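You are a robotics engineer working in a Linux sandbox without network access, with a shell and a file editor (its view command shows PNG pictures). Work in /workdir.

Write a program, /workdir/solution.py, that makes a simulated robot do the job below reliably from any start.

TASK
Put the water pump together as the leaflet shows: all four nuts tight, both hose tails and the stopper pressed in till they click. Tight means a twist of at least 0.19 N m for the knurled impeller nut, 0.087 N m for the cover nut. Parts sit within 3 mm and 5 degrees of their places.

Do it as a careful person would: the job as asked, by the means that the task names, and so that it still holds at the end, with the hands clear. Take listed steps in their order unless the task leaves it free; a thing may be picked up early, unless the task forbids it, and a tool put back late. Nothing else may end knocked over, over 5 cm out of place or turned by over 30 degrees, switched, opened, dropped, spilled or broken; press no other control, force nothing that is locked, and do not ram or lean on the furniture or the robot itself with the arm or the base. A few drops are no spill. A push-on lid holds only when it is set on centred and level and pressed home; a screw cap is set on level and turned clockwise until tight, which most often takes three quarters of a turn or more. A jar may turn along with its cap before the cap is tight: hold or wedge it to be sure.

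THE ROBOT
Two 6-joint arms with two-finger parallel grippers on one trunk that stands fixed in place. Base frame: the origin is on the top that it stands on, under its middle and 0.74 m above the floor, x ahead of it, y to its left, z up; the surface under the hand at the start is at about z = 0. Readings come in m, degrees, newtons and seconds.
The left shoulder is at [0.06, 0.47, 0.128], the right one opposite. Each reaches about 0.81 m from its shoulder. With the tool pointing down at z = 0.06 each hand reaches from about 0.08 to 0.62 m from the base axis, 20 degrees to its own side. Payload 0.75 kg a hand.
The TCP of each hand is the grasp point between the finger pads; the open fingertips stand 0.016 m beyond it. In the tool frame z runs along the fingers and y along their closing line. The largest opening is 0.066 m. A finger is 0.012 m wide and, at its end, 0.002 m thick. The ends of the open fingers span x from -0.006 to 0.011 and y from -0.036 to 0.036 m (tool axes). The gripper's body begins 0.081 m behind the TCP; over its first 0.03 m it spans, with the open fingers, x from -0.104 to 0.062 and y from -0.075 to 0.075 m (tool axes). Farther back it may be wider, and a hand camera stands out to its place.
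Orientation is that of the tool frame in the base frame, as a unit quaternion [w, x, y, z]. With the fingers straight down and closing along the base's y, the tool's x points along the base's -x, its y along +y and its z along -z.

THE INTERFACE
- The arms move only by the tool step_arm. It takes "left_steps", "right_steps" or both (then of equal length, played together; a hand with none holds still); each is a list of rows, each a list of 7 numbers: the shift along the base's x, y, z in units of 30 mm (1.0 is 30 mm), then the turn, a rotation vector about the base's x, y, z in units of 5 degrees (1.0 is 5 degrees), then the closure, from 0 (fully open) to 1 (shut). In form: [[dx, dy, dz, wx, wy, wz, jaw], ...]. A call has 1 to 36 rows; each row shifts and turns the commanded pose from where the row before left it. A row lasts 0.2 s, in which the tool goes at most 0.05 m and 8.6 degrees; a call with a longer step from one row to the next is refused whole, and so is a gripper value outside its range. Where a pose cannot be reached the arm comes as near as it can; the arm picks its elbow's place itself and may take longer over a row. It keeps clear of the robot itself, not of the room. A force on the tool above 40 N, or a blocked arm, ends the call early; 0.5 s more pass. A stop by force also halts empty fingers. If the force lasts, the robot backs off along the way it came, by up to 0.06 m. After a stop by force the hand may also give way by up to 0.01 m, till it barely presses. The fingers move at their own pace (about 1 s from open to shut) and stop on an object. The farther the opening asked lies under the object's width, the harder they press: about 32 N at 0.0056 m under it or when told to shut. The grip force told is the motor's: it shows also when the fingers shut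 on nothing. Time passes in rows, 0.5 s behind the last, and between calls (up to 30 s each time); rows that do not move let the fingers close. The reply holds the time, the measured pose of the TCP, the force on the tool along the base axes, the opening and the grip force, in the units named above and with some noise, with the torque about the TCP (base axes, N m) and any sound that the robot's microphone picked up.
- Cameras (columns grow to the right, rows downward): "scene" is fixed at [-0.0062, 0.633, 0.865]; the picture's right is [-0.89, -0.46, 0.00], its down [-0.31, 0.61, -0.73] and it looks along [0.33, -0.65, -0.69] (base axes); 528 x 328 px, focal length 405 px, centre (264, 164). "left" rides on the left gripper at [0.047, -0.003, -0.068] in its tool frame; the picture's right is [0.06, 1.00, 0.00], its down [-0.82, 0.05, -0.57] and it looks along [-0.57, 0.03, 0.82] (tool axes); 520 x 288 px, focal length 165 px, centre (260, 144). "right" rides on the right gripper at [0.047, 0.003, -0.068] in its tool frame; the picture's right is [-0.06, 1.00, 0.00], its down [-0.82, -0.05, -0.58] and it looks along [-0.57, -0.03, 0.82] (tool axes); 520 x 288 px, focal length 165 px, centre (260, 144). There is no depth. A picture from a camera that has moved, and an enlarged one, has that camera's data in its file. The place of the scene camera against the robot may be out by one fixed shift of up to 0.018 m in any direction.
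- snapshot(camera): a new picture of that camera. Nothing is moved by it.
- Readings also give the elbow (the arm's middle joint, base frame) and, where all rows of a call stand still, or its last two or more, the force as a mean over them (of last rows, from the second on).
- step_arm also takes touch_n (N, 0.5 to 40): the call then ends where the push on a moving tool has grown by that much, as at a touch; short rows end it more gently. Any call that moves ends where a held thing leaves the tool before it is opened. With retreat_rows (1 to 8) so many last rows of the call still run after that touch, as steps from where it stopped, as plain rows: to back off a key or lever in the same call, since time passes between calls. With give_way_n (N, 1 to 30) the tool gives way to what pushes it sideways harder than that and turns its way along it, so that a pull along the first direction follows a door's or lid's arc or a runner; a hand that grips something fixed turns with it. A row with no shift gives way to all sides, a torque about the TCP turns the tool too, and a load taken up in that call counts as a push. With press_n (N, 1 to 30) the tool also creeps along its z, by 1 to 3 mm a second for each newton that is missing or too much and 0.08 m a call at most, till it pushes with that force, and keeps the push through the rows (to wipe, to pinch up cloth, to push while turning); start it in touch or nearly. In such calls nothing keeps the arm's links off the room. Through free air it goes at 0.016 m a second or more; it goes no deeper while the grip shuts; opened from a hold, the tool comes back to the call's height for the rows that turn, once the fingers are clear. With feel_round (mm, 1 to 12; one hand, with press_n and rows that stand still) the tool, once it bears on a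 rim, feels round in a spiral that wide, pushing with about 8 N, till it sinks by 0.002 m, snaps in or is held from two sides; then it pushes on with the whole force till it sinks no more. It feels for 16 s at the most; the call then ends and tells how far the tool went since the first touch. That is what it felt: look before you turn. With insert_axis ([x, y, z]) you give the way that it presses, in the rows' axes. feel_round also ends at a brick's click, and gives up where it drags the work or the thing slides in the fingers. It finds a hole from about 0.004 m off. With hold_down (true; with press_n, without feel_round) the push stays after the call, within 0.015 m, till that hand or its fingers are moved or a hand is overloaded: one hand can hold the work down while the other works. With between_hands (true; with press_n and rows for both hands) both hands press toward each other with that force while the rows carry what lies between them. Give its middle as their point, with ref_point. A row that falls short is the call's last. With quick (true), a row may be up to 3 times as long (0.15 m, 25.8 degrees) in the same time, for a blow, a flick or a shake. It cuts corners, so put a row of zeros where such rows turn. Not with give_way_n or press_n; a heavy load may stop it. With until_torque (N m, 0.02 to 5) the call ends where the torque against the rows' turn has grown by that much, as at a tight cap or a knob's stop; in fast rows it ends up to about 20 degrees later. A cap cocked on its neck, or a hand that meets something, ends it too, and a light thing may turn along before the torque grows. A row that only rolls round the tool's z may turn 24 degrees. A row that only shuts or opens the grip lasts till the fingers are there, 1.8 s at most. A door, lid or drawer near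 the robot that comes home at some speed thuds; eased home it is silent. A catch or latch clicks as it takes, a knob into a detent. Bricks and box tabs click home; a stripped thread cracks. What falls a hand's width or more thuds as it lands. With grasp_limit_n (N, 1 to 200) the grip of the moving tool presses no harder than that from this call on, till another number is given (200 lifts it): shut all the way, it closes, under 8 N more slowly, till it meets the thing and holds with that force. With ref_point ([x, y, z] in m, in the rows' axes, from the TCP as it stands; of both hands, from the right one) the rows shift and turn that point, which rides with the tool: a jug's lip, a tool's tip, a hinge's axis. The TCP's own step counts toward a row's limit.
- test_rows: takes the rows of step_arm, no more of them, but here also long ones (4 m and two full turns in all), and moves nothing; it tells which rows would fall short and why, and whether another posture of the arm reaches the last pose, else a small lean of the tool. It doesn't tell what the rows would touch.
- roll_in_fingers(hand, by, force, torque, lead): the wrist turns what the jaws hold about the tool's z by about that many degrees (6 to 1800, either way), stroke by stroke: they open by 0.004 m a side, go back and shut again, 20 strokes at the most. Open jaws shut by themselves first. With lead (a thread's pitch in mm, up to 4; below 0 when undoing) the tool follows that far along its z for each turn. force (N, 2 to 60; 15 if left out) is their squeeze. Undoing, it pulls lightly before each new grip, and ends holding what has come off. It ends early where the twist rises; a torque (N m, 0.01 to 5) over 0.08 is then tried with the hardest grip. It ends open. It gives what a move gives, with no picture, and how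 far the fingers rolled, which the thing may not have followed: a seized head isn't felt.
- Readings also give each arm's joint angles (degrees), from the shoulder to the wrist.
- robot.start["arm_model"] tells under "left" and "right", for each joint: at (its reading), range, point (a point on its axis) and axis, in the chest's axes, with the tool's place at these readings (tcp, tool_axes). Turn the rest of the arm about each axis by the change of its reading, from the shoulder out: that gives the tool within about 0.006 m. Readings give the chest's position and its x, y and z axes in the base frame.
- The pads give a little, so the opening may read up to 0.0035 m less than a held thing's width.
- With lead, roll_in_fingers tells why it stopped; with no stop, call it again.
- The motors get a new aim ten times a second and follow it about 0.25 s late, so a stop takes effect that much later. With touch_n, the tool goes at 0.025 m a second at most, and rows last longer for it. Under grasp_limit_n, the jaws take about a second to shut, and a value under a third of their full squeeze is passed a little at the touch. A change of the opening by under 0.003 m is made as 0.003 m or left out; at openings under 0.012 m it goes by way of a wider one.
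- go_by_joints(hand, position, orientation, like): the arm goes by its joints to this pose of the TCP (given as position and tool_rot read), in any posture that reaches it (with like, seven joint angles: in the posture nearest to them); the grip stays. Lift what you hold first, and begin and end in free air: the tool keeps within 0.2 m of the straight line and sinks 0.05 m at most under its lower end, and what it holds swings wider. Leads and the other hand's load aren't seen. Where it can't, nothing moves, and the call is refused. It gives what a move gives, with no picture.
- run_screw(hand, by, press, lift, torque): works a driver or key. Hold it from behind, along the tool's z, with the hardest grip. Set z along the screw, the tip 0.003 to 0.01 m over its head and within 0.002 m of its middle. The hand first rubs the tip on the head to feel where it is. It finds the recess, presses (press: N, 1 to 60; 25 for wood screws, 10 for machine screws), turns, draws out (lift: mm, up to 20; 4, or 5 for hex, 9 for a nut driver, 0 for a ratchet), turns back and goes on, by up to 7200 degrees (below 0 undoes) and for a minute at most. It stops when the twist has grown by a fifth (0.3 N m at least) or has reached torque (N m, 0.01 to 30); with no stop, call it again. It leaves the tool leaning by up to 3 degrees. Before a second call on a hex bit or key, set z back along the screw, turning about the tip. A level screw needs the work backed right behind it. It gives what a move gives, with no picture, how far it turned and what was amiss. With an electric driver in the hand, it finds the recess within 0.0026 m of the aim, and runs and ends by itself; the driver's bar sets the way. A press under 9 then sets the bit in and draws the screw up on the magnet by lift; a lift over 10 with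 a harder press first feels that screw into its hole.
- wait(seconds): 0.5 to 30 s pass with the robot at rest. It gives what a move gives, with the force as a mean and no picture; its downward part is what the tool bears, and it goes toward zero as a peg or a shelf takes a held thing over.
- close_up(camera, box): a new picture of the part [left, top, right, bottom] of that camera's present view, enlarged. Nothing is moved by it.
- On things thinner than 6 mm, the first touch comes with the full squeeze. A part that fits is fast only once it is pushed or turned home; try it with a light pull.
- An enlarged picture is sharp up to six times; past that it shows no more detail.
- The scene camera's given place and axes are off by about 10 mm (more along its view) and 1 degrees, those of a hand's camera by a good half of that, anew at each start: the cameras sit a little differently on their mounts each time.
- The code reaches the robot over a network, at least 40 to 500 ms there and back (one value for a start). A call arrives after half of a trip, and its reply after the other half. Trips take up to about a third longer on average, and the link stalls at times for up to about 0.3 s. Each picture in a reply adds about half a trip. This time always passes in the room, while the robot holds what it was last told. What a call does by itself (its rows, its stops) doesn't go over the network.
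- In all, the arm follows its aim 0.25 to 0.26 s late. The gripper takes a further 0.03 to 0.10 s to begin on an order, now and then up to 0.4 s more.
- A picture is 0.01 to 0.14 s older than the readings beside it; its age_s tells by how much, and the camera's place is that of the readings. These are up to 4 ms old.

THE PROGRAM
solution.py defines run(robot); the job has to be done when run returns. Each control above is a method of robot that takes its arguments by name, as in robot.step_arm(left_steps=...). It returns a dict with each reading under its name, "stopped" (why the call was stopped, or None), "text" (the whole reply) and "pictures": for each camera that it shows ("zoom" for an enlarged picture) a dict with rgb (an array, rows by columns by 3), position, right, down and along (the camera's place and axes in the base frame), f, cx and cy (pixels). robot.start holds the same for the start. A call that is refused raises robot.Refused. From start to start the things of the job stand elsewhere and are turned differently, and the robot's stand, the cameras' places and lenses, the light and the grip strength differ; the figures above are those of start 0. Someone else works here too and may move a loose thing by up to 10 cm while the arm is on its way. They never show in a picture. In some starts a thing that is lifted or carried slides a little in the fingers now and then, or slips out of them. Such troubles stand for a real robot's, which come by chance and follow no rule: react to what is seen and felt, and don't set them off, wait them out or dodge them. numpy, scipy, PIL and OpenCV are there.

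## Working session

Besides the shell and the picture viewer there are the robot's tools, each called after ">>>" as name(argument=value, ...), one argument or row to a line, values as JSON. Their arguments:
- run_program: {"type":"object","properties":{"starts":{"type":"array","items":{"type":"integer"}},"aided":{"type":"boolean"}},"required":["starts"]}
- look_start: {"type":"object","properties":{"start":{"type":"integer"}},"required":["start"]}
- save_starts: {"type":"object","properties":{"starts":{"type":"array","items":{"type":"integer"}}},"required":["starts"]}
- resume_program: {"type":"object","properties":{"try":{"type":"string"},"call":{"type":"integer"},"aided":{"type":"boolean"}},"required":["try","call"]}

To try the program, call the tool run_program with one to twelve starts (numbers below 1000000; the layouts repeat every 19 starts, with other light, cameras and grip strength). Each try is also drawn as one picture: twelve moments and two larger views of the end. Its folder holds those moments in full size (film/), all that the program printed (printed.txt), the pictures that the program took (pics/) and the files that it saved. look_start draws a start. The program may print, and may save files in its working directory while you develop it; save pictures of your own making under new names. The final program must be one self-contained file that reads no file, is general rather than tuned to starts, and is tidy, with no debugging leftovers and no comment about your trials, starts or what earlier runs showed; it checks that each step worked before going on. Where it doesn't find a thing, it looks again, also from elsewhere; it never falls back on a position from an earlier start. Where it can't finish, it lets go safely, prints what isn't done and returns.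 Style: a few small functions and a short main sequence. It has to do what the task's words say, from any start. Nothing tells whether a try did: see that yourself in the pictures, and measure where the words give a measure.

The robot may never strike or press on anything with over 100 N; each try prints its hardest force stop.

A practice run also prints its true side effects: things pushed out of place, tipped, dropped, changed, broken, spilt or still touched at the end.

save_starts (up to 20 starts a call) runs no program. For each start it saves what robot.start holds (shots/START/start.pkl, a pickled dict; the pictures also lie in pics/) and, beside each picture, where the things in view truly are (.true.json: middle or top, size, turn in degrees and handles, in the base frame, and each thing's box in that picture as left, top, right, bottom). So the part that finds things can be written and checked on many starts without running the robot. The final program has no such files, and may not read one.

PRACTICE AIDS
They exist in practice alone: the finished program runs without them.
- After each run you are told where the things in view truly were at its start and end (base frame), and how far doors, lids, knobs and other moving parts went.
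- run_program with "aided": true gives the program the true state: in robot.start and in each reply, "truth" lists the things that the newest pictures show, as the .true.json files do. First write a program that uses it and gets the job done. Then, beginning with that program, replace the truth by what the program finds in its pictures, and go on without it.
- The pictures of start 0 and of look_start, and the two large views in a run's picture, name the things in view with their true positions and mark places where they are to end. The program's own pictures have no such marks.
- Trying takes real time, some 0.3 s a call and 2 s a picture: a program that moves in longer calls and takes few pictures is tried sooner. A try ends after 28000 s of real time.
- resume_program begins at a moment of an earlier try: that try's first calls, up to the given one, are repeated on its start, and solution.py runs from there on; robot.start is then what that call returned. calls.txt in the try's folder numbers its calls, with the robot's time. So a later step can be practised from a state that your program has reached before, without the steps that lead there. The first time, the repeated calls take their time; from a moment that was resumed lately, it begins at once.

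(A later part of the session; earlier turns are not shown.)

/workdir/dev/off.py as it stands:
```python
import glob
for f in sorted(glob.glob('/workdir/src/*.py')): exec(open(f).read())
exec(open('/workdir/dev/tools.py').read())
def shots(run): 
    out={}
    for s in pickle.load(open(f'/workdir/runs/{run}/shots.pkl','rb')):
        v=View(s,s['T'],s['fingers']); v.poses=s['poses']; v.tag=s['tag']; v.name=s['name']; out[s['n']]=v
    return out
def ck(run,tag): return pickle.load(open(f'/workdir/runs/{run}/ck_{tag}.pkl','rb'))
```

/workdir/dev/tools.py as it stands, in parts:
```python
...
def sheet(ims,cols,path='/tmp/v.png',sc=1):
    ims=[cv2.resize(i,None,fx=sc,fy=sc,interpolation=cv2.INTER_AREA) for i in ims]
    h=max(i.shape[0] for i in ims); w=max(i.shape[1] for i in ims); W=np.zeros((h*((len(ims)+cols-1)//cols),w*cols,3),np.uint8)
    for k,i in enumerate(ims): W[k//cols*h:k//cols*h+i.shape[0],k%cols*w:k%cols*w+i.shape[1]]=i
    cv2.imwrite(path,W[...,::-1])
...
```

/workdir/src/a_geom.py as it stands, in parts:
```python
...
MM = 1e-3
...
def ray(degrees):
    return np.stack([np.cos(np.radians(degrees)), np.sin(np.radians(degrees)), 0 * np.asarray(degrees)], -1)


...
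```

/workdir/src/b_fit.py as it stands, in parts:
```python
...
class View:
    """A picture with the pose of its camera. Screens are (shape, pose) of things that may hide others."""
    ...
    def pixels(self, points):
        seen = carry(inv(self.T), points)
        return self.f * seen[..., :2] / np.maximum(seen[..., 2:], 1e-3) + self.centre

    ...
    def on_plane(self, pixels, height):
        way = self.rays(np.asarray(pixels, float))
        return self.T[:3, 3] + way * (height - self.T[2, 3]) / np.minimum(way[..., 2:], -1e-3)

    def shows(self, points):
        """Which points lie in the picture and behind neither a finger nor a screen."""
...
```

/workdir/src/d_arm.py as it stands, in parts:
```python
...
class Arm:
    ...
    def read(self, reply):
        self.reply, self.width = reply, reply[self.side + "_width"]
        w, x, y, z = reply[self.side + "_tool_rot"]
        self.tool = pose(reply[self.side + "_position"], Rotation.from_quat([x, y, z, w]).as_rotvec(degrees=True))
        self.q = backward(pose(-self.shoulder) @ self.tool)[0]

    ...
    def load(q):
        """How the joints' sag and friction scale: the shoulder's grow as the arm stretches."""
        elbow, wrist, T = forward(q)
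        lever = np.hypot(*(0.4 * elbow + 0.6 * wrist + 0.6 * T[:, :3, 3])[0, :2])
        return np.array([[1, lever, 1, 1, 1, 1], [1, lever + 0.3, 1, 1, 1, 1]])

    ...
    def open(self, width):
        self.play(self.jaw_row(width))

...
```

>>> run_program(
  starts=[20,21,22,23,24,25,26,27,28,29,30,31],
  aided=true,
)

```text
start 20: the program ran to its end; ended at 244 s after 147 calls; force stops 0; side effects: none; picture: runs/042_start20/film.png
truly, at the start (base frame, m): ceramic seal ring middle [0.205, 0.304, 0.016], turned 176.0 degrees; sprung shaft seal middle [0.224, 0.128, 0.019], turned 120.0 degrees; brass impeller middle [0.251, 0.384, 0.019], turned -95.0 degrees; pump gasket middle [0.4, 0.295, 0.026], turned -90.0 degrees; pump cover middle [0.316, -0.238, 0.046], turned 69.0 degrees; inlet strainer middle [0.341, 0.15, 0.028], turned 99.0 degrees; knurled impeller nut middle [0.493, 0.328, 0.018], turned 173.0 degrees; cover nut middle [0.273, -0.046, 0.017], turned -177.0 degrees; cover nut middle [0.202, -0.131, 0.017], turned 65.0 degrees; cover nut middle [0.212, -0.267, 0.017], turned -177.0 degrees; black hose tail middle [0.182, 0.072, 0.013], turned 170.0 degrees; orange hose tail middle [0.429, -0.25, 0.026], turned -68.0 degrees; priming stopper middle [0.211, -0.313, 0.007], turned -107.0 degrees; pump motor middle [0.33, 0.05, 0.098], turned -90.0 degrees; gasket rest middle [0.4, 0.295, 0.018], turned -90.0 degrees; pump work board middle [0.475, 0.05, 0.006], turned -90.0 degrees
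truly, at the end (base frame, m): ceramic seal ring middle [0.205, 0.304, 0.016], turned 176.0 degrees; sprung shaft seal middle [0.224, 0.128, 0.019], turned 120.0 degrees; brass impeller middle [0.251, 0.384, 0.019], turned -95.0 degrees; pump gasket middle [0.4, 0.295, 0.026], turned -90.0 degrees; pump cover middle [0.316, -0.238, 0.046], turned 69.0 degrees; inlet strainer middle [0.341, 0.15, 0.028], turned 99.0 degrees; knurled impeller nut middle [0.493, 0.328, 0.018], turned 173.0 degrees; cover nut middle [0.273, -0.046, 0.017], turned -177.0 degrees; cover nut middle [0.202, -0.131, 0.017], turned 65.0 degrees; black hose tail middle [0.182, 0.072, 0.013], turned 170.0 degrees; orange hose tail middle [0.429, -0.25, 0.026], turned -68.0 degrees; gasket rest middle [0.4, 0.295, 0.018], turned -90.0 degrees; pump leaflet middle [0.644, 0.18, 0.145], turned -90.0 degrees; pump motor middle [0.33, 0.05, 0.098], turned -90.0 degrees; pump work board middle [0.475, 0.05, 0.006], turned -90.0 degrees
35 61

start 21: the program ran to its end; ended at 370 s after 156 calls; force stops 0; side effects: none; picture: runs/042_start21/film.png
truly, at the start (base frame, m): ceramic seal ring middle [0.449, -0.165, 0.016], turned -137.0 degrees; sprung shaft seal middle [0.257, -0.262, 0.019], turned 166.0 degrees; brass impeller middle [0.281, 0.151, 0.019], turned -9.0 degrees; pump gasket middle [0.4, 0.095, 0.026], turned -90.0 degrees; pump cover middle [0.347, -0.517, 0.044], turned 116.0 degrees; inlet strainer middle [0.176, 0.0, 0.012], turned -90.0 degrees; knurled impeller nut middle [0.31, -0.323, 0.018], turned 33.0 degrees; cover nut middle [0.32, -0.272, 0.017], turned -175.0 degrees; cover nut middle [0.214, -0.076, 0.017], turned -176.0 degrees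; black hose tail middle [0.189, -0.343, 0.017], turned -150.0 degrees; orange hose tail middle [0.36, -0.314, 0.026], turned -94.0 degrees; priming stopper middle [0.185, -0.132, 0.007], turned -155.0 degrees; pump motor middle [0.33, -0.15, 0.098], turned -90.0 degrees; nut driver middle [0.5, -0.35, 0.027], turned -90.0 degrees; pump work board middle [0.475, -0.15, 0.006], turned -90.0 degrees
truly, at the end (base frame, m): ceramic seal ring middle [0.449, -0.165, 0.016], turned -137.0 degrees; sprung shaft seal middle [0.257, -0.262, 0.019], turned 166.0 degrees; brass impeller middle [0.281, 0.151, 0.019], turned -9.0 degrees; pump gasket middle [0.4, 0.095, 0.026], turned -90.0 degrees; pump cover middle [0.347, -0.517, 0.044], turned 116.0 degrees; inlet strainer middle [0.176, 0.0, 0.012], turned -90.0 degrees; knurled impeller nut middle [0.31, -0.323, 0.018], turned 33.0 degrees; cover nut middle [0.32, -0.272, 0.017], turned -175.0 degrees; cover nut middle [0.214, -0.076, 0.017], turned -176.0 degrees; black hose tail middle [0.189, -0.343, 0.017], turned -150.0 degrees; orange hose tail middle [0.36, -0.314, 0.026], turned -94.0 degrees; priming stopper middle [0.185, -0.132, 0.007], turned -155.0 degrees; gasket rest middle [0.4, 0.095, 0.018], turned -90.0 degrees; pump leaflet middle [0.644, -0.02, 0.145], turned -90.0 degrees; nut driver middle [0.5, -0.35, 0.027], turned -90.0 degrees; pump motor middle [0.33, -0.15, 0.098], turned -90.0 degrees
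35 64

start 22: the program ran to its end; ended at 264 s after 159 calls; force stops 0; side effects: none; picture: runs/042_start22/film.png
truly, at the start (base frame, m): ceramic seal ring middle [0.21, -0.011, 0.016], turned -32.0 degrees; sprung shaft seal middle [0.209, 0.226, 0.019], turned -43.0 degrees; brass impeller middle [0.286, 0.368, 0.019], turned -26.0 degrees; pump gasket middle [0.4, 0.295, 0.026], turned -90.0 degrees; pump cover middle [0.37, -0.271, 0.046], turned 177.0 degrees; inlet strainer middle [0.336, 0.193, 0.028], turned -46.0 degrees; knurled impeller nut middle [0.187, 0.062, 0.006], turned -95.0 degrees; cover nut middle [0.22, -0.132, 0.017], turned -176.0 degrees; cover nut middle [0.227, 0.081, 0.017], turned -176.0 degrees; cover nut middle [0.384, -0.058, 0.017], turned -175.0 degrees; black hose tail middle [0.208, 0.142, 0.026], turned 81.0 degrees; orange hose tail middle [0.474, 0.113, 0.026], turned 67.0 degrees; priming stopper middle [0.19, -0.3, 0.007], turned -60.0 degrees; pump motor middle [0.33, 0.05, 0.098], turned -90.0 degrees; gasket rest middle [0.4, 0.295, 0.018], turned -90.0 degrees; pump work board middle [0.475, 0.05, 0.006], turned -90.0 degrees
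truly, at the end (base frame, m): ceramic seal ring middle [0.21, -0.011, 0.016], turned -32.0 degrees; sprung shaft seal middle [0.209, 0.226, 0.019], turned -43.0 degrees; brass impeller middle [0.286, 0.368, 0.019], turned -26.0 degrees; pump gasket middle [0.4, 0.295, 0.026], turned -90.0 degrees; pump cover middle [0.37, -0.271, 0.046], turned 177.0 degrees; inlet strainer middle [0.336, 0.193, 0.028], turned -46.0 degrees; knurled impeller nut middle [0.187, 0.062, 0.006], turned -95.0 degrees; cover nut middle [0.22, -0.132, 0.017], turned -176.0 degrees; cover nut middle [0.227, 0.081, 0.017], turned -176.0 degrees; black hose tail middle [0.208, 0.142, 0.026], turned 81.0 degrees; orange hose tail middle [0.474, 0.113, 0.026], turned 67.0 degrees; priming stopper middle [0.19, -0.3, 0.007], turned -60.0 degrees; gasket rest middle [0.4, 0.295, 0.018], turned -90.0 degrees; pump leaflet middle [0.644, 0.18, 0.145], turned -90.0 degrees; pump work board middle [0.475, 0.05, 0.006], turned -90.0 degrees; pump motor middle [0.33, 0.05, 0.098], turned -90.0 degrees
39 69

start 23: the program ran to its end; ended at 232 s after 150 calls; force stops 0; side effects: none; picture: runs/042_start23/film.png
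truly, at the start (base frame, m): ceramic seal ring middle [0.187, 0.091, 0.01], turned -71.0 degrees; sprung shaft seal middle [0.475, 0.133, 0.019], turned 104.0 degrees; brass impeller middle [0.193, 0.277, 0.016], turned 17.0 degrees; pump gasket middle [0.4, 0.245, 0.026], turned -90.0 degrees; pump cover middle [0.367, -0.337, 0.046], turned -117.0 degrees; inlet strainer middle [0.247, 0.118, 0.028], turned -87.0 degrees; knurled impeller nut middle [0.298, 0.315, 0.018], turned -40.0 degrees; cover nut middle [0.477, -0.01, 0.017], turned -175.0 degrees; cover nut middle [0.338, -0.185, 0.017], turned -174.0 degrees; cover nut middle [0.412, -0.2, 0.017], turned -174.0 degrees; orange hose tail middle [0.227, 0.028, 0.026], turned -175.0 degrees; priming stopper middle [0.204, -0.075, 0.019], turned -119.0 degrees; gasket rest middle [0.4, 0.245, 0.018], turned -90.0 degrees; pump motor middle [0.33, 0.0, 0.098], turned -90.0 degrees; pump leaflet middle [0.644, 0.13, 0.145], turned -90.0 degrees; pump work board middle [0.475, 0.0, 0.006], turned -90.0 degrees
truly, at the end (base frame, m): ceramic seal ring middle [0.187, 0.091, 0.01], turned -71.0 degrees; sprung shaft seal middle [0.475, 0.133, 0.019], turned 104.0 degrees; brass impeller middle [0.193, 0.277, 0.016], turned 17.0 degrees; pump gasket middle [0.4, 0.245, 0.026], turned -90.0 degrees; pump cover middle [0.367, -0.337, 0.046], turned -117.0 degrees; inlet strainer middle [0.247, 0.118, 0.028], turned -87.0 degrees; knurled impeller nut middle [0.298, 0.315, 0.018], turned -40.0 degrees; cover nut middle [0.477, -0.01, 0.017], turned -175.0 degrees; cover nut middle [0.338, -0.185, 0.017], turned -174.0 degrees; cover nut middle [0.412, -0.2, 0.017], turned -174.0 degrees; black hose tail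 middle [0.202, -0.341, 0.025], turned 148.0 degrees; orange hose tail middle [0.227, 0.028, 0.026], turned -175.0 degrees; priming stopper middle [0.204, -0.075, 0.019], turned -119.0 degrees; gasket rest middle [0.4, 0.245, 0.018], turned -90.0 degrees; pump leaflet middle [0.644, 0.13, 0.145], turned -90.0 degrees; pump motor middle [0.33, 0.0, 0.098], turned -90.0 degrees
36 66

start 24: the program ran to its end; ended at 265 s after 152 calls; force stops 0; side effects: none; picture: runs/042_start24/film.png
truly, at the start (base frame, m): ceramic seal ring middle [0.33, 0.161, 0.016], turned 91.0 degrees; sprung shaft seal middle [0.211, 0.036, 0.019], turned -85.0 degrees; brass impeller middle [0.196, 0.386, 0.018], turned 71.0 degrees; pump gasket middle [0.4, 0.295, 0.026], turned -90.0 degrees; pump cover middle [0.36, -0.312, 0.044], turned 91.0 degrees; inlet strainer middle [0.445, 0.104, 0.028], turned 164.0 degrees; knurled impeller nut middle [0.2, 0.097, 0.018], turned -13.0 degrees; cover nut middle [0.327, -0.06, 0.017], turned -176.0 degrees; cover nut middle [0.376, -0.189, 0.017], turned -176.0 degrees; cover nut middle [0.43, -0.06, 0.017], turned -176.0 degrees; black hose tail middle [0.49, 0.168, 0.026], turned 157.0 degrees; orange hose tail middle [0.448, 0.058, 0.026], turned 104.0 degrees; priming stopper middle [0.239, -0.275, 0.019], turned -132.0 degrees; pump motor middle [0.33, 0.05, 0.098], turned -90.0 degrees; gasket rest middle [0.4, 0.295, 0.018], turned -90.0 degrees; pump work board middle [0.475, 0.05, 0.006], turned -90.0 degrees
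truly, at the end (base frame, m): ceramic seal ring middle [0.33, 0.161, 0.016], turned 91.0 degrees; sprung shaft seal middle [0.211, 0.036, 0.019], turned -85.0 degrees; brass impeller middle [0.196, 0.386, 0.018], turned 71.0 degrees; pump gasket middle [0.4, 0.295, 0.026], turned -90.0 degrees; pump cover middle [0.36, -0.312, 0.044], turned 91.0 degrees; inlet strainer middle [0.445, 0.104, 0.028], turned 164.0 degrees; knurled impeller nut middle [0.2, 0.097, 0.018], turned -13.0 degrees; cover nut middle [0.327, -0.06, 0.017], turned -176.0 degrees; cover nut middle [0.376, -0.189, 0.017], turned -176.0 degrees; cover nut middle [0.43, -0.06, 0.017], turned -176.0 degrees; black hose tail middle [0.49, 0.168, 0.026], turned 157.0 degrees; orange hose tail middle [0.448, 0.058, 0.026], turned 104.0 degrees; gasket rest middle [0.4, 0.295, 0.018], turned -90.0 degrees; pump leaflet middle [0.644, 0.18, 0.145], turned -90.0 degrees
35 64

start 25: the program ran to its end; ended at 270 s after 163 calls; force stops 0; side effects: none; picture: runs/042_start25/film.png
truly, at the start (base frame, m): ceramic seal ring middle [0.429, 0.164, 0.016], turned 176.0 degrees; sprung shaft seal middle [0.231, 0.193, 0.019], turned 46.0 degrees; brass impeller middle [0.139, 0.113, 0.016], turned 84.0 degrees; pump gasket middle [0.35, 0.245, 0.026], turned -90.0 degrees; pump cover middle [0.206, -0.317, 0.046], turned -40.0 degrees; inlet strainer middle [0.177, 0.006, 0.028], turned -71.0 degrees; knurled impeller nut middle [0.288, 0.363, 0.012], turned 3.0 degrees; cover nut middle [0.277, 0.159, 0.017], turned -173.0 degrees; cover nut middle [0.362, -0.334, 0.017], turned -174.0 degrees; black hose tail middle [0.129, -0.074, 0.013], turned 171.0 degrees;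 orange hose tail middle [0.375, 0.104, 0.026], turned -115.0 degrees; priming stopper middle [0.247, -0.124, 0.019], turned 23.0 degrees; pump motor middle [0.28, 0.0, 0.098], turned -90.0 degrees; gasket rest middle [0.35, 0.245, 0.018], turned -90.0 degrees; pump work board middle [0.425, 0.0, 0.006], turned -90.0 degrees; nut driver middle [0.45, -0.2, 0.027], turned -90.0 degrees
truly, at the end (base frame, m): ceramic seal ring middle [0.429, 0.164, 0.016], turned 176.0 degrees; sprung shaft seal middle [0.231, 0.193, 0.019], turned 46.0 degrees; brass impeller middle [0.139, 0.113, 0.016], turned 84.0 degrees; pump gasket middle [0.35, 0.245, 0.026], turned -90.0 degrees; pump cover middle [0.206, -0.317, 0.046], turned -40.0 degrees; inlet strainer middle [0.177, 0.006, 0.028], turned -71.0 degrees; knurled impeller nut middle [0.288, 0.363, 0.012], turned 3.0 degrees; cover nut middle [0.277, 0.159, 0.017], turned -173.0 degrees; cover nut middle [0.362, -0.334, 0.017], turned -174.0 degrees; black hose tail middle [0.129, -0.074, 0.013], turned 171.0 degrees; orange hose tail middle [0.375, 0.104, 0.026], turned -115.0 degrees; priming stopper middle [0.247, -0.124, 0.019], turned 23.0 degrees; gasket rest middle [0.35, 0.245, 0.018], turned -90.0 degrees; pump leaflet middle [0.594, 0.13, 0.145], turned -90.0 degrees; pump work board middle [0.425, 0.0, 0.006], turned -90.0 degrees; pump motor middle [0.28, 0.0, 0.098], turned -90.0 degrees
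39 68

start 26: the program ran to its end; ended at 360 s after 172 calls; force stops 0; side effects: none; picture: runs/042_start26/film.png
truly, at the start (base frame, m): ceramic seal ring middle [0.364, 0.15, 0.016], turned 82.0 degrees; sprung shaft seal middle [0.115, 0.067, 0.019], turned 43.0 degrees; brass impeller middle [0.131, 0.325, 0.019], turned -9.0 degrees; pump gasket middle [0.3, 0.245, 0.026], turned -90.0 degrees; pump cover middle [0.3, -0.255, 0.046], turned -90.0 degrees; inlet strainer middle [0.075, 0.199, 0.012], turned -85.0 degrees; knurled impeller nut middle [0.399, -0.041, 0.018], turned -93.0 degrees; cover nut middle [0.192, -0.304, 0.017], turned -176.0 degrees; cover nut middle [0.089, -0.102, 0.005], turned 158.0 degrees; cover nut middle [0.113, -0.257, 0.017], turned -177.0 degrees; black hose tail middle [0.163, -0.113, 0.026], turned -32.0 degrees; orange hose tail middle [0.25, -0.35, 0.025], turned 162.0 degrees; priming stopper middle [0.222, -0.179, 0.019], turned 92.0 degrees; pump motor middle [0.23, 0.0, 0.098], turned -90.0 degrees; nut driver middle [0.4, -0.2, 0.027], turned -90.0 degrees; gasket rest middle [0.3, 0.245, 0.018], turned -90.0 degrees
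truly, at the end (base frame, m): ceramic seal ring middle [0.364, 0.15, 0.016], turned 82.0 degrees; sprung shaft seal middle [0.115, 0.067, 0.019], turned 43.0 degrees; brass impeller middle [0.131, 0.325, 0.019], turned -9.0 degrees; pump gasket middle [0.3, 0.245, 0.026], turned -90.0 degrees; pump cover middle [0.3, -0.255, 0.046], turned -90.0 degrees; inlet strainer middle [0.075, 0.199, 0.012], turned -85.0 degrees; knurled impeller nut middle [0.399, -0.041, 0.018], turned -93.0 degrees; cover nut middle [0.192, -0.304, 0.017], turned -176.0 degrees; cover nut middle [0.089, -0.102, 0.005], turned 158.0 degrees; cover nut middle [0.113, -0.257, 0.017], turned -177.0 degrees; black hose tail middle [0.163, -0.113, 0.026], turned -32.0 degrees; orange hose tail middle [0.25, -0.35, 0.025], turned 162.0 degrees; priming stopper middle [0.222, -0.179, 0.019], turned 92.0 degrees; gasket rest middle [0.3, 0.245, 0.018], turned -90.0 degrees; pump leaflet middle [0.544, 0.13, 0.145], turned -90.0 degrees; pump motor middle [0.23, 0.0, 0.098], turned -90.0 degrees
45 74

start 27: the program ran to its end; ended at 91 s after 55 calls; force stops 0; side effects: none; picture: runs/042_start27/film.png
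truly, at the start (base frame, m): ceramic seal ring middle [0.236, 0.354, 0.014], turned -104.0 degrees; sprung shaft seal middle [0.442, 0.267, 0.019], turned 15.0 degrees; brass impeller middle [0.154, 0.101, 0.019], turned 118.0 degrees; pump gasket middle [0.35, 0.245, 0.026], turned -90.0 degrees; pump cover middle [0.348, -0.358, 0.045], turned 108.0 degrees; inlet strainer middle [0.123, 0.028, 0.012], turned 95.0 degrees; knurled impeller nut middle [0.239, 0.144, 0.018], turned 103.0 degrees; cover nut middle [0.303, -0.104, 0.017], turned -173.0 degrees; cover nut middle [0.23, -0.103, 0.017], turned -174.0 degrees; cover nut middle [0.21, -0.333, 0.017], turned -174.0 degrees; orange hose tail middle [0.285, -0.21, 0.026], turned 93.0 degrees; priming stopper middle [0.418, -0.059, 0.019], turned 112.0 degrees; gasket rest middle [0.35, 0.245, 0.018], turned -90.0 degrees; pump motor middle [0.28, 0.0, 0.098], turned -90.0 degrees; pump leaflet middle [0.594, 0.13, 0.145], turned -90.0 degrees; pump work board middle [0.425, 0.0, 0.006], turned -90.0 degrees
truly, at the end (base frame, m): ceramic seal ring middle [0.236, 0.354, 0.014], turned -104.0 degrees; sprung shaft seal middle [0.442, 0.267, 0.019], turned 15.0 degrees; brass impeller middle [0.154, 0.101, 0.019], turned 118.0 degrees; pump gasket middle [0.35, 0.245, 0.026], turned -90.0 degrees; pump cover middle [0.348, -0.358, 0.045], turned 108.0 degrees; inlet strainer middle [0.123, 0.028, 0.012], turned 95.0 degrees; knurled impeller nut middle [0.239, 0.144, 0.018], turned 103.0 degrees; cover nut middle [0.23, -0.103, 0.017], turned -174.0 degrees; cover nut middle [0.21, -0.333, 0.017], turned -174.0 degrees; black hose tail middle [0.162, -0.067, 0.026], turned -78.0 degrees; orange hose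 tail middle [0.285, -0.21, 0.026], turned 93.0 degrees; priming stopper middle [0.418, -0.059, 0.019], turned 112.0 degrees; pump motor middle [0.28, 0.0, 0.098], turned -90.0 degrees; pump work board middle [0.425, 0.0, 0.006], turned -90.0 degrees; gasket rest middle [0.35, 0.245, 0.018], turned -90.0 degrees; pump leaflet middle [0.594, 0.13, 0.145], turned -90.0 degrees
Traceback (most recent call last):
  File "solution.py", line 1050, in run
    calibrate(b,a)
    ~~~~~~~~~^^^^^
  File "solution.py", line 751, in calibrate
    raise Failed(f"the {arm.side} camera does not find the motor")
<run_path>.Failed: the left camera does not find the motor

0 2

start 28: the program ran to its end; ended at 334 s after 155 calls; force stops 0; side effects: none; picture: runs/042_start28/film.png
truly, at the start (base frame, m): ceramic seal ring middle [0.208, 0.035, 0.016], turned 29.0 degrees; sprung shaft seal middle [0.187, 0.12, 0.012], turned 56.0 degrees; brass impeller middle [0.22, 0.419, 0.019], turned 29.0 degrees; pump gasket middle [0.4, 0.395, 0.026], turned -90.0 degrees; pump cover middle [0.294, -0.219, 0.043], turned 93.0 degrees; inlet strainer middle [0.461, 0.146, 0.028], turned -2.0 degrees; knurled impeller nut middle [0.207, 0.181, 0.018], turned 30.0 degrees; cover nut middle [0.319, 0.24, 0.017], turned -175.0 degrees; cover nut middle [0.283, 0.059, 0.017], turned -176.0 degrees; cover nut middle [0.421, 0.156, 0.017], turned -176.0 degrees; black hose tail middle [0.389, -0.091, 0.026], turned -149.0 degrees; orange hose tail middle [0.217, -0.114, 0.026], turned 144.0 degrees; priming stopper middle [0.234, 0.133, 0.019], turned -122.0 degrees; pump motor middle [0.33, 0.15, 0.098], turned -90.0 degrees; gasket rest middle [0.4, 0.395, 0.018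], turned -90.0 degrees; pump work board middle [0.475, 0.15, 0.006], turned -90.0 degrees
truly, at the end (base frame, m): ceramic seal ring middle [0.208, 0.035, 0.016], turned 29.0 degrees; sprung shaft seal middle [0.187, 0.12, 0.012], turned 56.0 degrees; brass impeller middle [0.22, 0.419, 0.019], turned 29.0 degrees; pump gasket middle [0.4, 0.395, 0.026], turned -90.0 degrees; pump cover middle [0.294, -0.219, 0.043], turned 93.0 degrees; inlet strainer middle [0.461, 0.146, 0.028], turned -2.0 degrees; knurled impeller nut middle [0.207, 0.181, 0.018], turned 30.0 degrees; cover nut middle [0.319, 0.24, 0.017], turned -175.0 degrees; cover nut middle [0.283, 0.059, 0.017], turned -176.0 degrees; black hose tail middle [0.389, -0.091, 0.026], turned -149.0 degrees; orange hose tail middle [0.217, -0.114, 0.026], turned 144.0 degrees; priming stopper middle [0.234, 0.133, 0.019], turned -122.0 degrees; gasket rest middle [0.4, 0.395, 0.018], turned -90.0 degrees; pump leaflet middle [0.644, 0.28, 0.145], turned -90.0 degrees
37 66

start 29: the program ran to its end; ended at 273 s after 157 calls; force stops 0; side effects: none; picture: runs/042_start29/film.png
truly, at the start (base frame, m): ceramic seal ring middle [0.308, -0.236, 0.016], turned 131.0 degrees; sprung shaft seal middle [0.48, 0.02, 0.019], turned 0.0 degrees; brass impeller middle [0.278, 0.268, 0.019], turned -14.0 degrees; pump gasket middle [0.4, 0.195, 0.026], turned -90.0 degrees; pump cover middle [0.362, -0.37, 0.046], turned -83.0 degrees; inlet strainer middle [0.29, 0.197, 0.028], turned 8.0 degrees; knurled impeller nut middle [0.241, 0.101, 0.018], turned -17.0 degrees; cover nut middle [0.334, 0.044, 0.017], turned -175.0 degrees; cover nut middle [0.185, -0.004, 0.005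], turned -117.0 degrees; cover nut middle [0.216, -0.093, 0.017], turned -176.0 degrees; black hose tail middle [0.374, -0.226, 0.026], turned 158.0 degrees; orange hose tail middle [0.22, -0.284, 0.026], turned 139.0 degrees; priming stopper middle [0.277, -0.163, 0.019], turned -128.0 degrees; pump motor middle [0.33, -0.05, 0.098], turned -90.0 degrees; gasket rest middle [0.4, 0.195, 0.018], turned -90.0 degrees; pump work board middle [0.475, -0.05, 0.006], turned -90.0 degrees
truly, at the end (base frame, m): ceramic seal ring middle [0.308, -0.236, 0.016], turned 131.0 degrees; sprung shaft seal middle [0.48, 0.02, 0.019], turned 0.0 degrees; brass impeller middle [0.278, 0.268, 0.019], turned -14.0 degrees; pump gasket middle [0.4, 0.195, 0.026], turned -90.0 degrees; pump cover middle [0.362, -0.37, 0.046], turned -83.0 degrees; inlet strainer middle [0.29, 0.197, 0.028], turned 8.0 degrees; knurled impeller nut middle [0.241, 0.101, 0.018], turned -17.0 degrees; cover nut middle [0.334, 0.044, 0.017], turned -175.0 degrees; cover nut middle [0.185, -0.004, 0.005], turned -117.0 degrees; cover nut middle [0.216, -0.093, 0.017], turned -176.0 degrees; black hose tail middle [0.374, -0.226, 0.026], turned 158.0 degrees; orange hose tail middle [0.22, -0.284, 0.026], turned 139.0 degrees; priming stopper middle [0.277, -0.163, 0.019], turned -128.0 degrees; gasket rest middle [0.4, 0.195, 0.018], turned -90.0 degrees; pump leaflet middle [0.644, 0.08, 0.145], turned -90.0 degrees; pump work board middle [0.475, -0.05, 0.006], turned -90.0 degrees
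38 67

start 30: the program ran to its end; ended at 245 s after 150 calls; force stops 0; side effects: none; picture: runs/042_start30/film.png
truly, at the start (base frame, m): ceramic seal ring middle [0.33, -0.135, 0.016], turned 39.0 degrees; sprung shaft seal middle [0.441, 0.254, 0.019], turned -77.0 degrees; brass impeller middle [0.14, 0.299, 0.016], turned -159.0 degrees; pump gasket middle [0.35, 0.245, 0.026], turned -90.0 degrees; pump cover middle [0.301, -0.307, 0.046], turned 0.0 degrees; inlet strainer middle [0.401, 0.114, 0.028], turned 7.0 degrees; knurled impeller nut middle [0.196, -0.146, 0.018], turned -10.0 degrees; cover nut middle [0.182, -0.093, 0.017], turned -175.0 degrees; cover nut middle [0.138, -0.23, 0.005], turned 141.0 degrees; black hose tail middle [0.214, -0.295, 0.026], turned 1.0 degrees; orange hose tail middle [0.243, -0.19, 0.026], turned 36.0 degrees; priming stopper middle [0.303, -0.212, 0.019], turned 136.0 degrees; pump motor middle [0.28, 0.0, 0.098], turned -90.0 degrees; nut driver middle [0.45, -0.2, 0.027], turned -90.0 degrees; pump work board middle [0.425, 0.0, 0.006], turned -90.0 degrees; gasket rest middle [0.35, 0.245, 0.018], turned -90.0 degrees
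truly, at the end (base frame, m): ceramic seal ring middle [0.33, -0.135, 0.016], turned 39.0 degrees; sprung shaft seal middle [0.441, 0.254, 0.019], turned -77.0 degrees; brass impeller middle [0.14, 0.299, 0.016], turned -159.0 degrees; pump gasket middle [0.35, 0.245, 0.026], turned -90.0 degrees; pump cover middle [0.301, -0.307, 0.046], turned 0.0 degrees; inlet strainer middle [0.401, 0.114, 0.028], turned 7.0 degrees; knurled impeller nut middle [0.196, -0.146, 0.018], turned -10.0 degrees; cover nut middle [0.182, -0.093, 0.017], turned -175.0 degrees; cover nut middle [0.138, -0.23, 0.005], turned 141.0 degrees; black hose tail middle [0.214, -0.295, 0.026], turned 1.0 degrees; orange hose tail middle [0.243, -0.19, 0.026], turned 36.0 degrees; priming stopper middle [0.303, -0.212, 0.019], turned 136.0 degrees; gasket rest middle [0.35, 0.245, 0.018], turned -90.0 degrees; pump leaflet middle [0.594, 0.13, 0.145], turned -90.0 degrees; pump motor middle [0.28, 0.0, 0.098], turned -90.0 degrees; pump work board middle [0.425, 0.0, 0.006], turned -90.0 degrees
35 61

start 31: the program ran to its end; ended at 360 s after 165 calls; force stops 0; side effects: none; picture: runs/042_start31/film.png
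truly, at the start (base frame, m): ceramic seal ring middle [0.137, 0.315, 0.004], turned -56.0 degrees; sprung shaft seal middle [0.173, -0.102, 0.019], turned 162.0 degrees; brass impeller middle [0.141, 0.199, 0.016], turned 115.0 degrees; pump gasket middle [0.35, 0.195, 0.026], turned -90.0 degrees; pump cover middle [0.328, -0.318, 0.046], turned -95.0 degrees; inlet strainer middle [0.252, 0.15, 0.028], turned -149.0 degrees; knurled impeller nut middle [0.28, 0.312, 0.012], turned 173.0 degrees; cover nut middle [0.196, -0.299, 0.017], turned -175.0 degrees; cover nut middle [0.315, -0.412, 0.005], turned -150.0 degrees; black hose tail middle [0.119, -0.007, 0.014], turned -166.0 degrees; orange hose tail middle [0.13, -0.318, 0.015], turned -127.0 degrees; priming stopper middle [0.363, -0.207, 0.019], turned 169.0 degrees; pump motor middle [0.28, -0.05, 0.098], turned -90.0 degrees; gasket rest middle [0.35, 0.195, 0.018], turned -90.0 degrees; pump work board middle [0.425, -0.05, 0.006], turned -90.0 degrees; nut driver middle [0.45, -0.25, 0.027], turned -90.0 degrees
truly, at the end (base frame, m): ceramic seal ring middle [0.137, 0.315, 0.004], turned -56.0 degrees; sprung shaft seal middle [0.173, -0.102, 0.019], turned 162.0 degrees; brass impeller middle [0.141, 0.199, 0.016], turned 115.0 degrees; pump gasket middle [0.35, 0.195, 0.026], turned -90.0 degrees; pump cover middle [0.328, -0.318, 0.046], turned -95.0 degrees; inlet strainer middle [0.252, 0.15, 0.028], turned -149.0 degrees; knurled impeller nut middle [0.28, 0.312, 0.012], turned 173.0 degrees; cover nut middle [0.196, -0.299, 0.017], turned -175.0 degrees; black hose tail middle [0.119, -0.007, 0.014], turned -166.0 degrees; orange hose tail middle [0.13, -0.318, 0.015], turned -127.0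 degrees; priming stopper middle [0.363, -0.207, 0.019], turned 169.0 degrees; gasket rest middle [0.35, 0.195, 0.018], turned -90.0 degrees; pump leaflet middle [0.594, 0.08, 0.145], turned -90.0 degrees; nut driver middle [0.45, -0.25, 0.027], turned -90.0 degrees; pump motor middle [0.28, -0.05, 0.098], turned -90.0 degrees
36 66
```

```bash
cd /workdir && cat >> dev/off.py <<'E'
def survey_data(run):
    d=pickle.load(open(f'/workdir/runs/{run}/survey.pkl','rb')); V=[]
    for o in d['views']:
        o['rgb']=cv2.imdecode(o['jpg'],1); v=View(o,o['T'],o['fingers']); v.kind=o['kind']; v.truth=o.get('truth'); v.of=o.get('of'); v.side=o['side']; v.run=run; V.append(v)
    return d,V
RUNS=[f'042_start{i}' for i in range(20,32) if i!=27]
E
cat > /tmp/t.py <<'E'
exec(open('dev/off.py').read())
import collections
by=collections.defaultdict(list)
for r in RUNS:
    d,V=survey_data(r); seen=[]
    for v in V:
        if v.kind=='near' and v.of['centre'] not in seen:
            seen.append(v.of['centre']); by[v.of['name']].append(v)
ims=[]
for n in ['ceramic seal ring','sprung shaft seal','brass impeller','knurled impeller nut','cover nut','black hose tail','orange hose tail','priming stopper','inlet strainer']:
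    L=sorted(by[n],key=lambda v:v.of['centre'][2]); L=L[:6]+L[-5:]
    ims+=[v.rgb[24:264,140:380] for v in L[:11]]
sheet(ims,11,sc=0.56)
E
python /tmp/t.py
```

```text
(no output)
```

View /tmp/v.png

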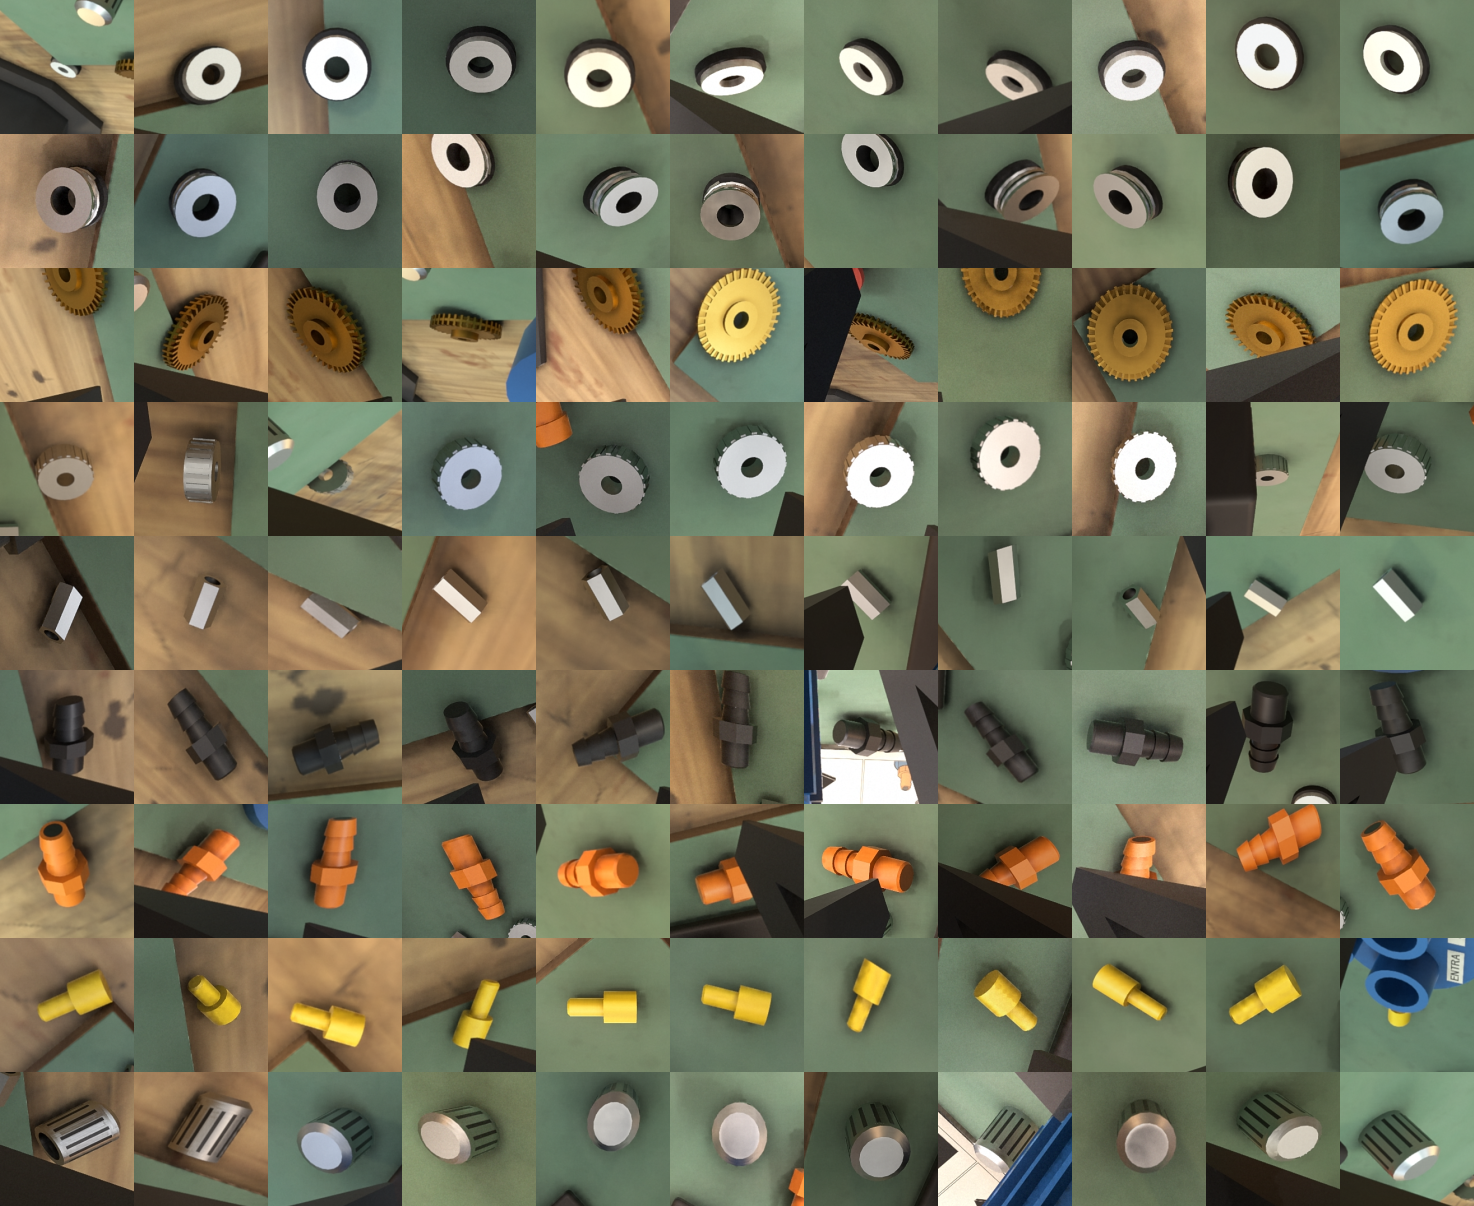

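```bash
cd /workdir && cat > /tmp/t.py <<'E'
exec(open('dev/off.py').read())
import collections
def feat(rgb):
    L=np.log(rgb.astype(np.float32)+8); return np.stack([L[...,1]-(L[...,0]+L[...,2])/2,(L[...,0]-L[...,2])/2,L.mean(-1)],-1)
by=collections.defaultdict(list)
for r in RUNS:
    d,V=survey_data(r); m=d['motor'][:3,3]
    for v in V:
        if v.kind=='tile':
            px=np.array(list(product(range(10,510,12),range(10,280,12)))); P=v.on_plane(px,0.012); ok=v.shows(P)&(norm(P-v.T[:3,3],axis=1)<.35)&(norm((P-m)[:,:2],axis=1)>.2)&(P[:,0]>0.03)&(P[:,0]<m[0]+.2)
            inb=np.minimum(P[:,0]-m[0]+.13,.35-abs(P[:,1]-m[1])); F=feat(v.rgb[px[:,1],px[:,0]])
            for n,k in (('board',ok&(inb>.015)),('wood',ok&(inb<-.025)&(inb>-.12))):
                if k.sum()>80: by[n].append(np.median(F[k],0)); by[n+' mad'].append(np.percentile(abs(F[k]-np.median(F[k],0)),75,axis=0))
        if v.kind=='near':
            t=v.of; c=np.array(t['centre']); n=t['name']; c[2]=t['foot_top_z'][1]-.001
            off={'ceramic seal ring':9.5,'sprung shaft seal':8.7,'knurled impeller nut':8.5,'brass impeller':17,'pump gasket':43,'pump cover':45}.get(n,1)
            if n=='brass impeller': c[2]-=.005
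            if n=='pump cover': c[2]-=.06
            if n=='nut driver': c=np.array(t['handles'][0])
            P=c+ray(np.arange(0,360,30))*off*MM; P=P[v.shows(P)]
            if len(P)>6 and (t['tilt']==0 or off==1): px=v.pixels(P).astype(int); by[n].append(np.median(feat(v.rgb[px[:,1],px[:,0]]),0))
for n,L in by.items(): print(f'{n:22s}',len(L),*[np.percentile(np.array(L)[:,i],[2,15,50,85,98]) for i in range(3)])
E
python /tmp/t.py
```

```text
wood                   166 [-0.    0.03  0.05  0.07  0.08] [0.07 0.21 0.26 0.3  0.32] [4.18 4.72 4.88 5.07 5.2 ]
wood mad               166 [0.01 0.01 0.01 0.03 0.04] [0.01 0.01 0.02 0.16 0.2 ] [0.06 0.08 0.12 0.42 0.59]
cover nut              65 [-0.02 -0.01  0.01  0.07  0.17] [-0.03  0.    0.05  0.11  0.19] [4.21 4.47 5.08 5.46 5.57]
priming stopper        20 [0.07 0.29 0.46 0.56 0.61] [-0.23  0.38  0.64  0.76  0.87] [4.05 4.43 4.84 5.09 5.25]
board                  190 [0.03 0.15 0.17 0.19 0.21] [-0.04 -0.01  0.04  0.07  0.11] [4.39 4.55 4.73 4.9  5.05]
board mad              190 [0.01 0.01 0.02 0.14 0.35] [0.01 0.01 0.02 0.26 0.44] [0.03 0.05 0.12 0.21 0.36]
orange hose tail       18 [-0.01  0.03  0.1   0.17  0.2 ] [0.23 0.42 0.6  0.73 0.87] [4.51 4.68 4.83 5.02 5.09]
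pump cover             15 [-0.04 -0.02 -0.    0.01  0.05] [-0.42 -0.36 -0.31 -0.24 -0.19] [4.46 4.52 4.61 4.79 4.85]
black hose tail        22 [-0.03 -0.03 -0.01  0.04  0.05] [-0.03  0.03  0.07  0.2   0.27] [3.67 4.12 4.31 4.59 5.21]
sprung shaft seal      20 [-0.01 -0.    0.01  0.03  0.12] [-0.07 -0.01  0.03  0.07  0.09] [4.33 4.46 4.86 5.37 5.53]
inlet strainer         22 [-0.02 -0.02  0.    0.02  0.05] [-0.07  0.01  0.05  0.08  0.17] [4.25 4.74 5.27 5.36 5.52]
ceramic seal ring      19 [-0.    0.    0.02  0.03  0.08] [0.   0.   0.03 0.06 0.08] [4.7  4.77 5.4  5.55 5.57]
pump gasket            22 [-0.34 -0.33 -0.31 -0.31 -0.28] [0.46 0.48 0.53 0.58 0.6 ] [4.45 4.5  4.69 4.85 4.89]
knurled impeller nut   17 [-0.02 -0.01  0.    0.01  0.03] [-0.08 -0.01  0.02  0.11  0.17] [4.81 5.05 5.3  5.52 5.57]
brass impeller         12 [0.1  0.2  0.25 0.26 0.28] [0.39 0.4  0.51 0.58 0.61] [4.45 4.49 4.93 5.13 5.23]
nut driver             10 [-0.01  0.    0.01  0.02  0.03] [0.05 0.06 0.09 0.12 0.14] [3.88 4.07 4.42 4.49 4.51]
```

```bash
cd /workdir && cat > /tmp/t.py <<'E'
exec(open('dev/off.py').read())
ims=[]
for r in ['042_start21','042_start26','042_start28']:
    d,V=survey_data(r); ims+=[v.rgb for v in V if v.kind=='first']
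fs=sorted(glob.glob('runs/042_start27/pics/*zoom.png')); print(len(fs))
ims+=[cv2.imread(f)[...,::-1] for f in fs[-11:-8]]
sheet(ims,3,sc=0.9)
E
python /tmp/t.py
```

```text
25
```

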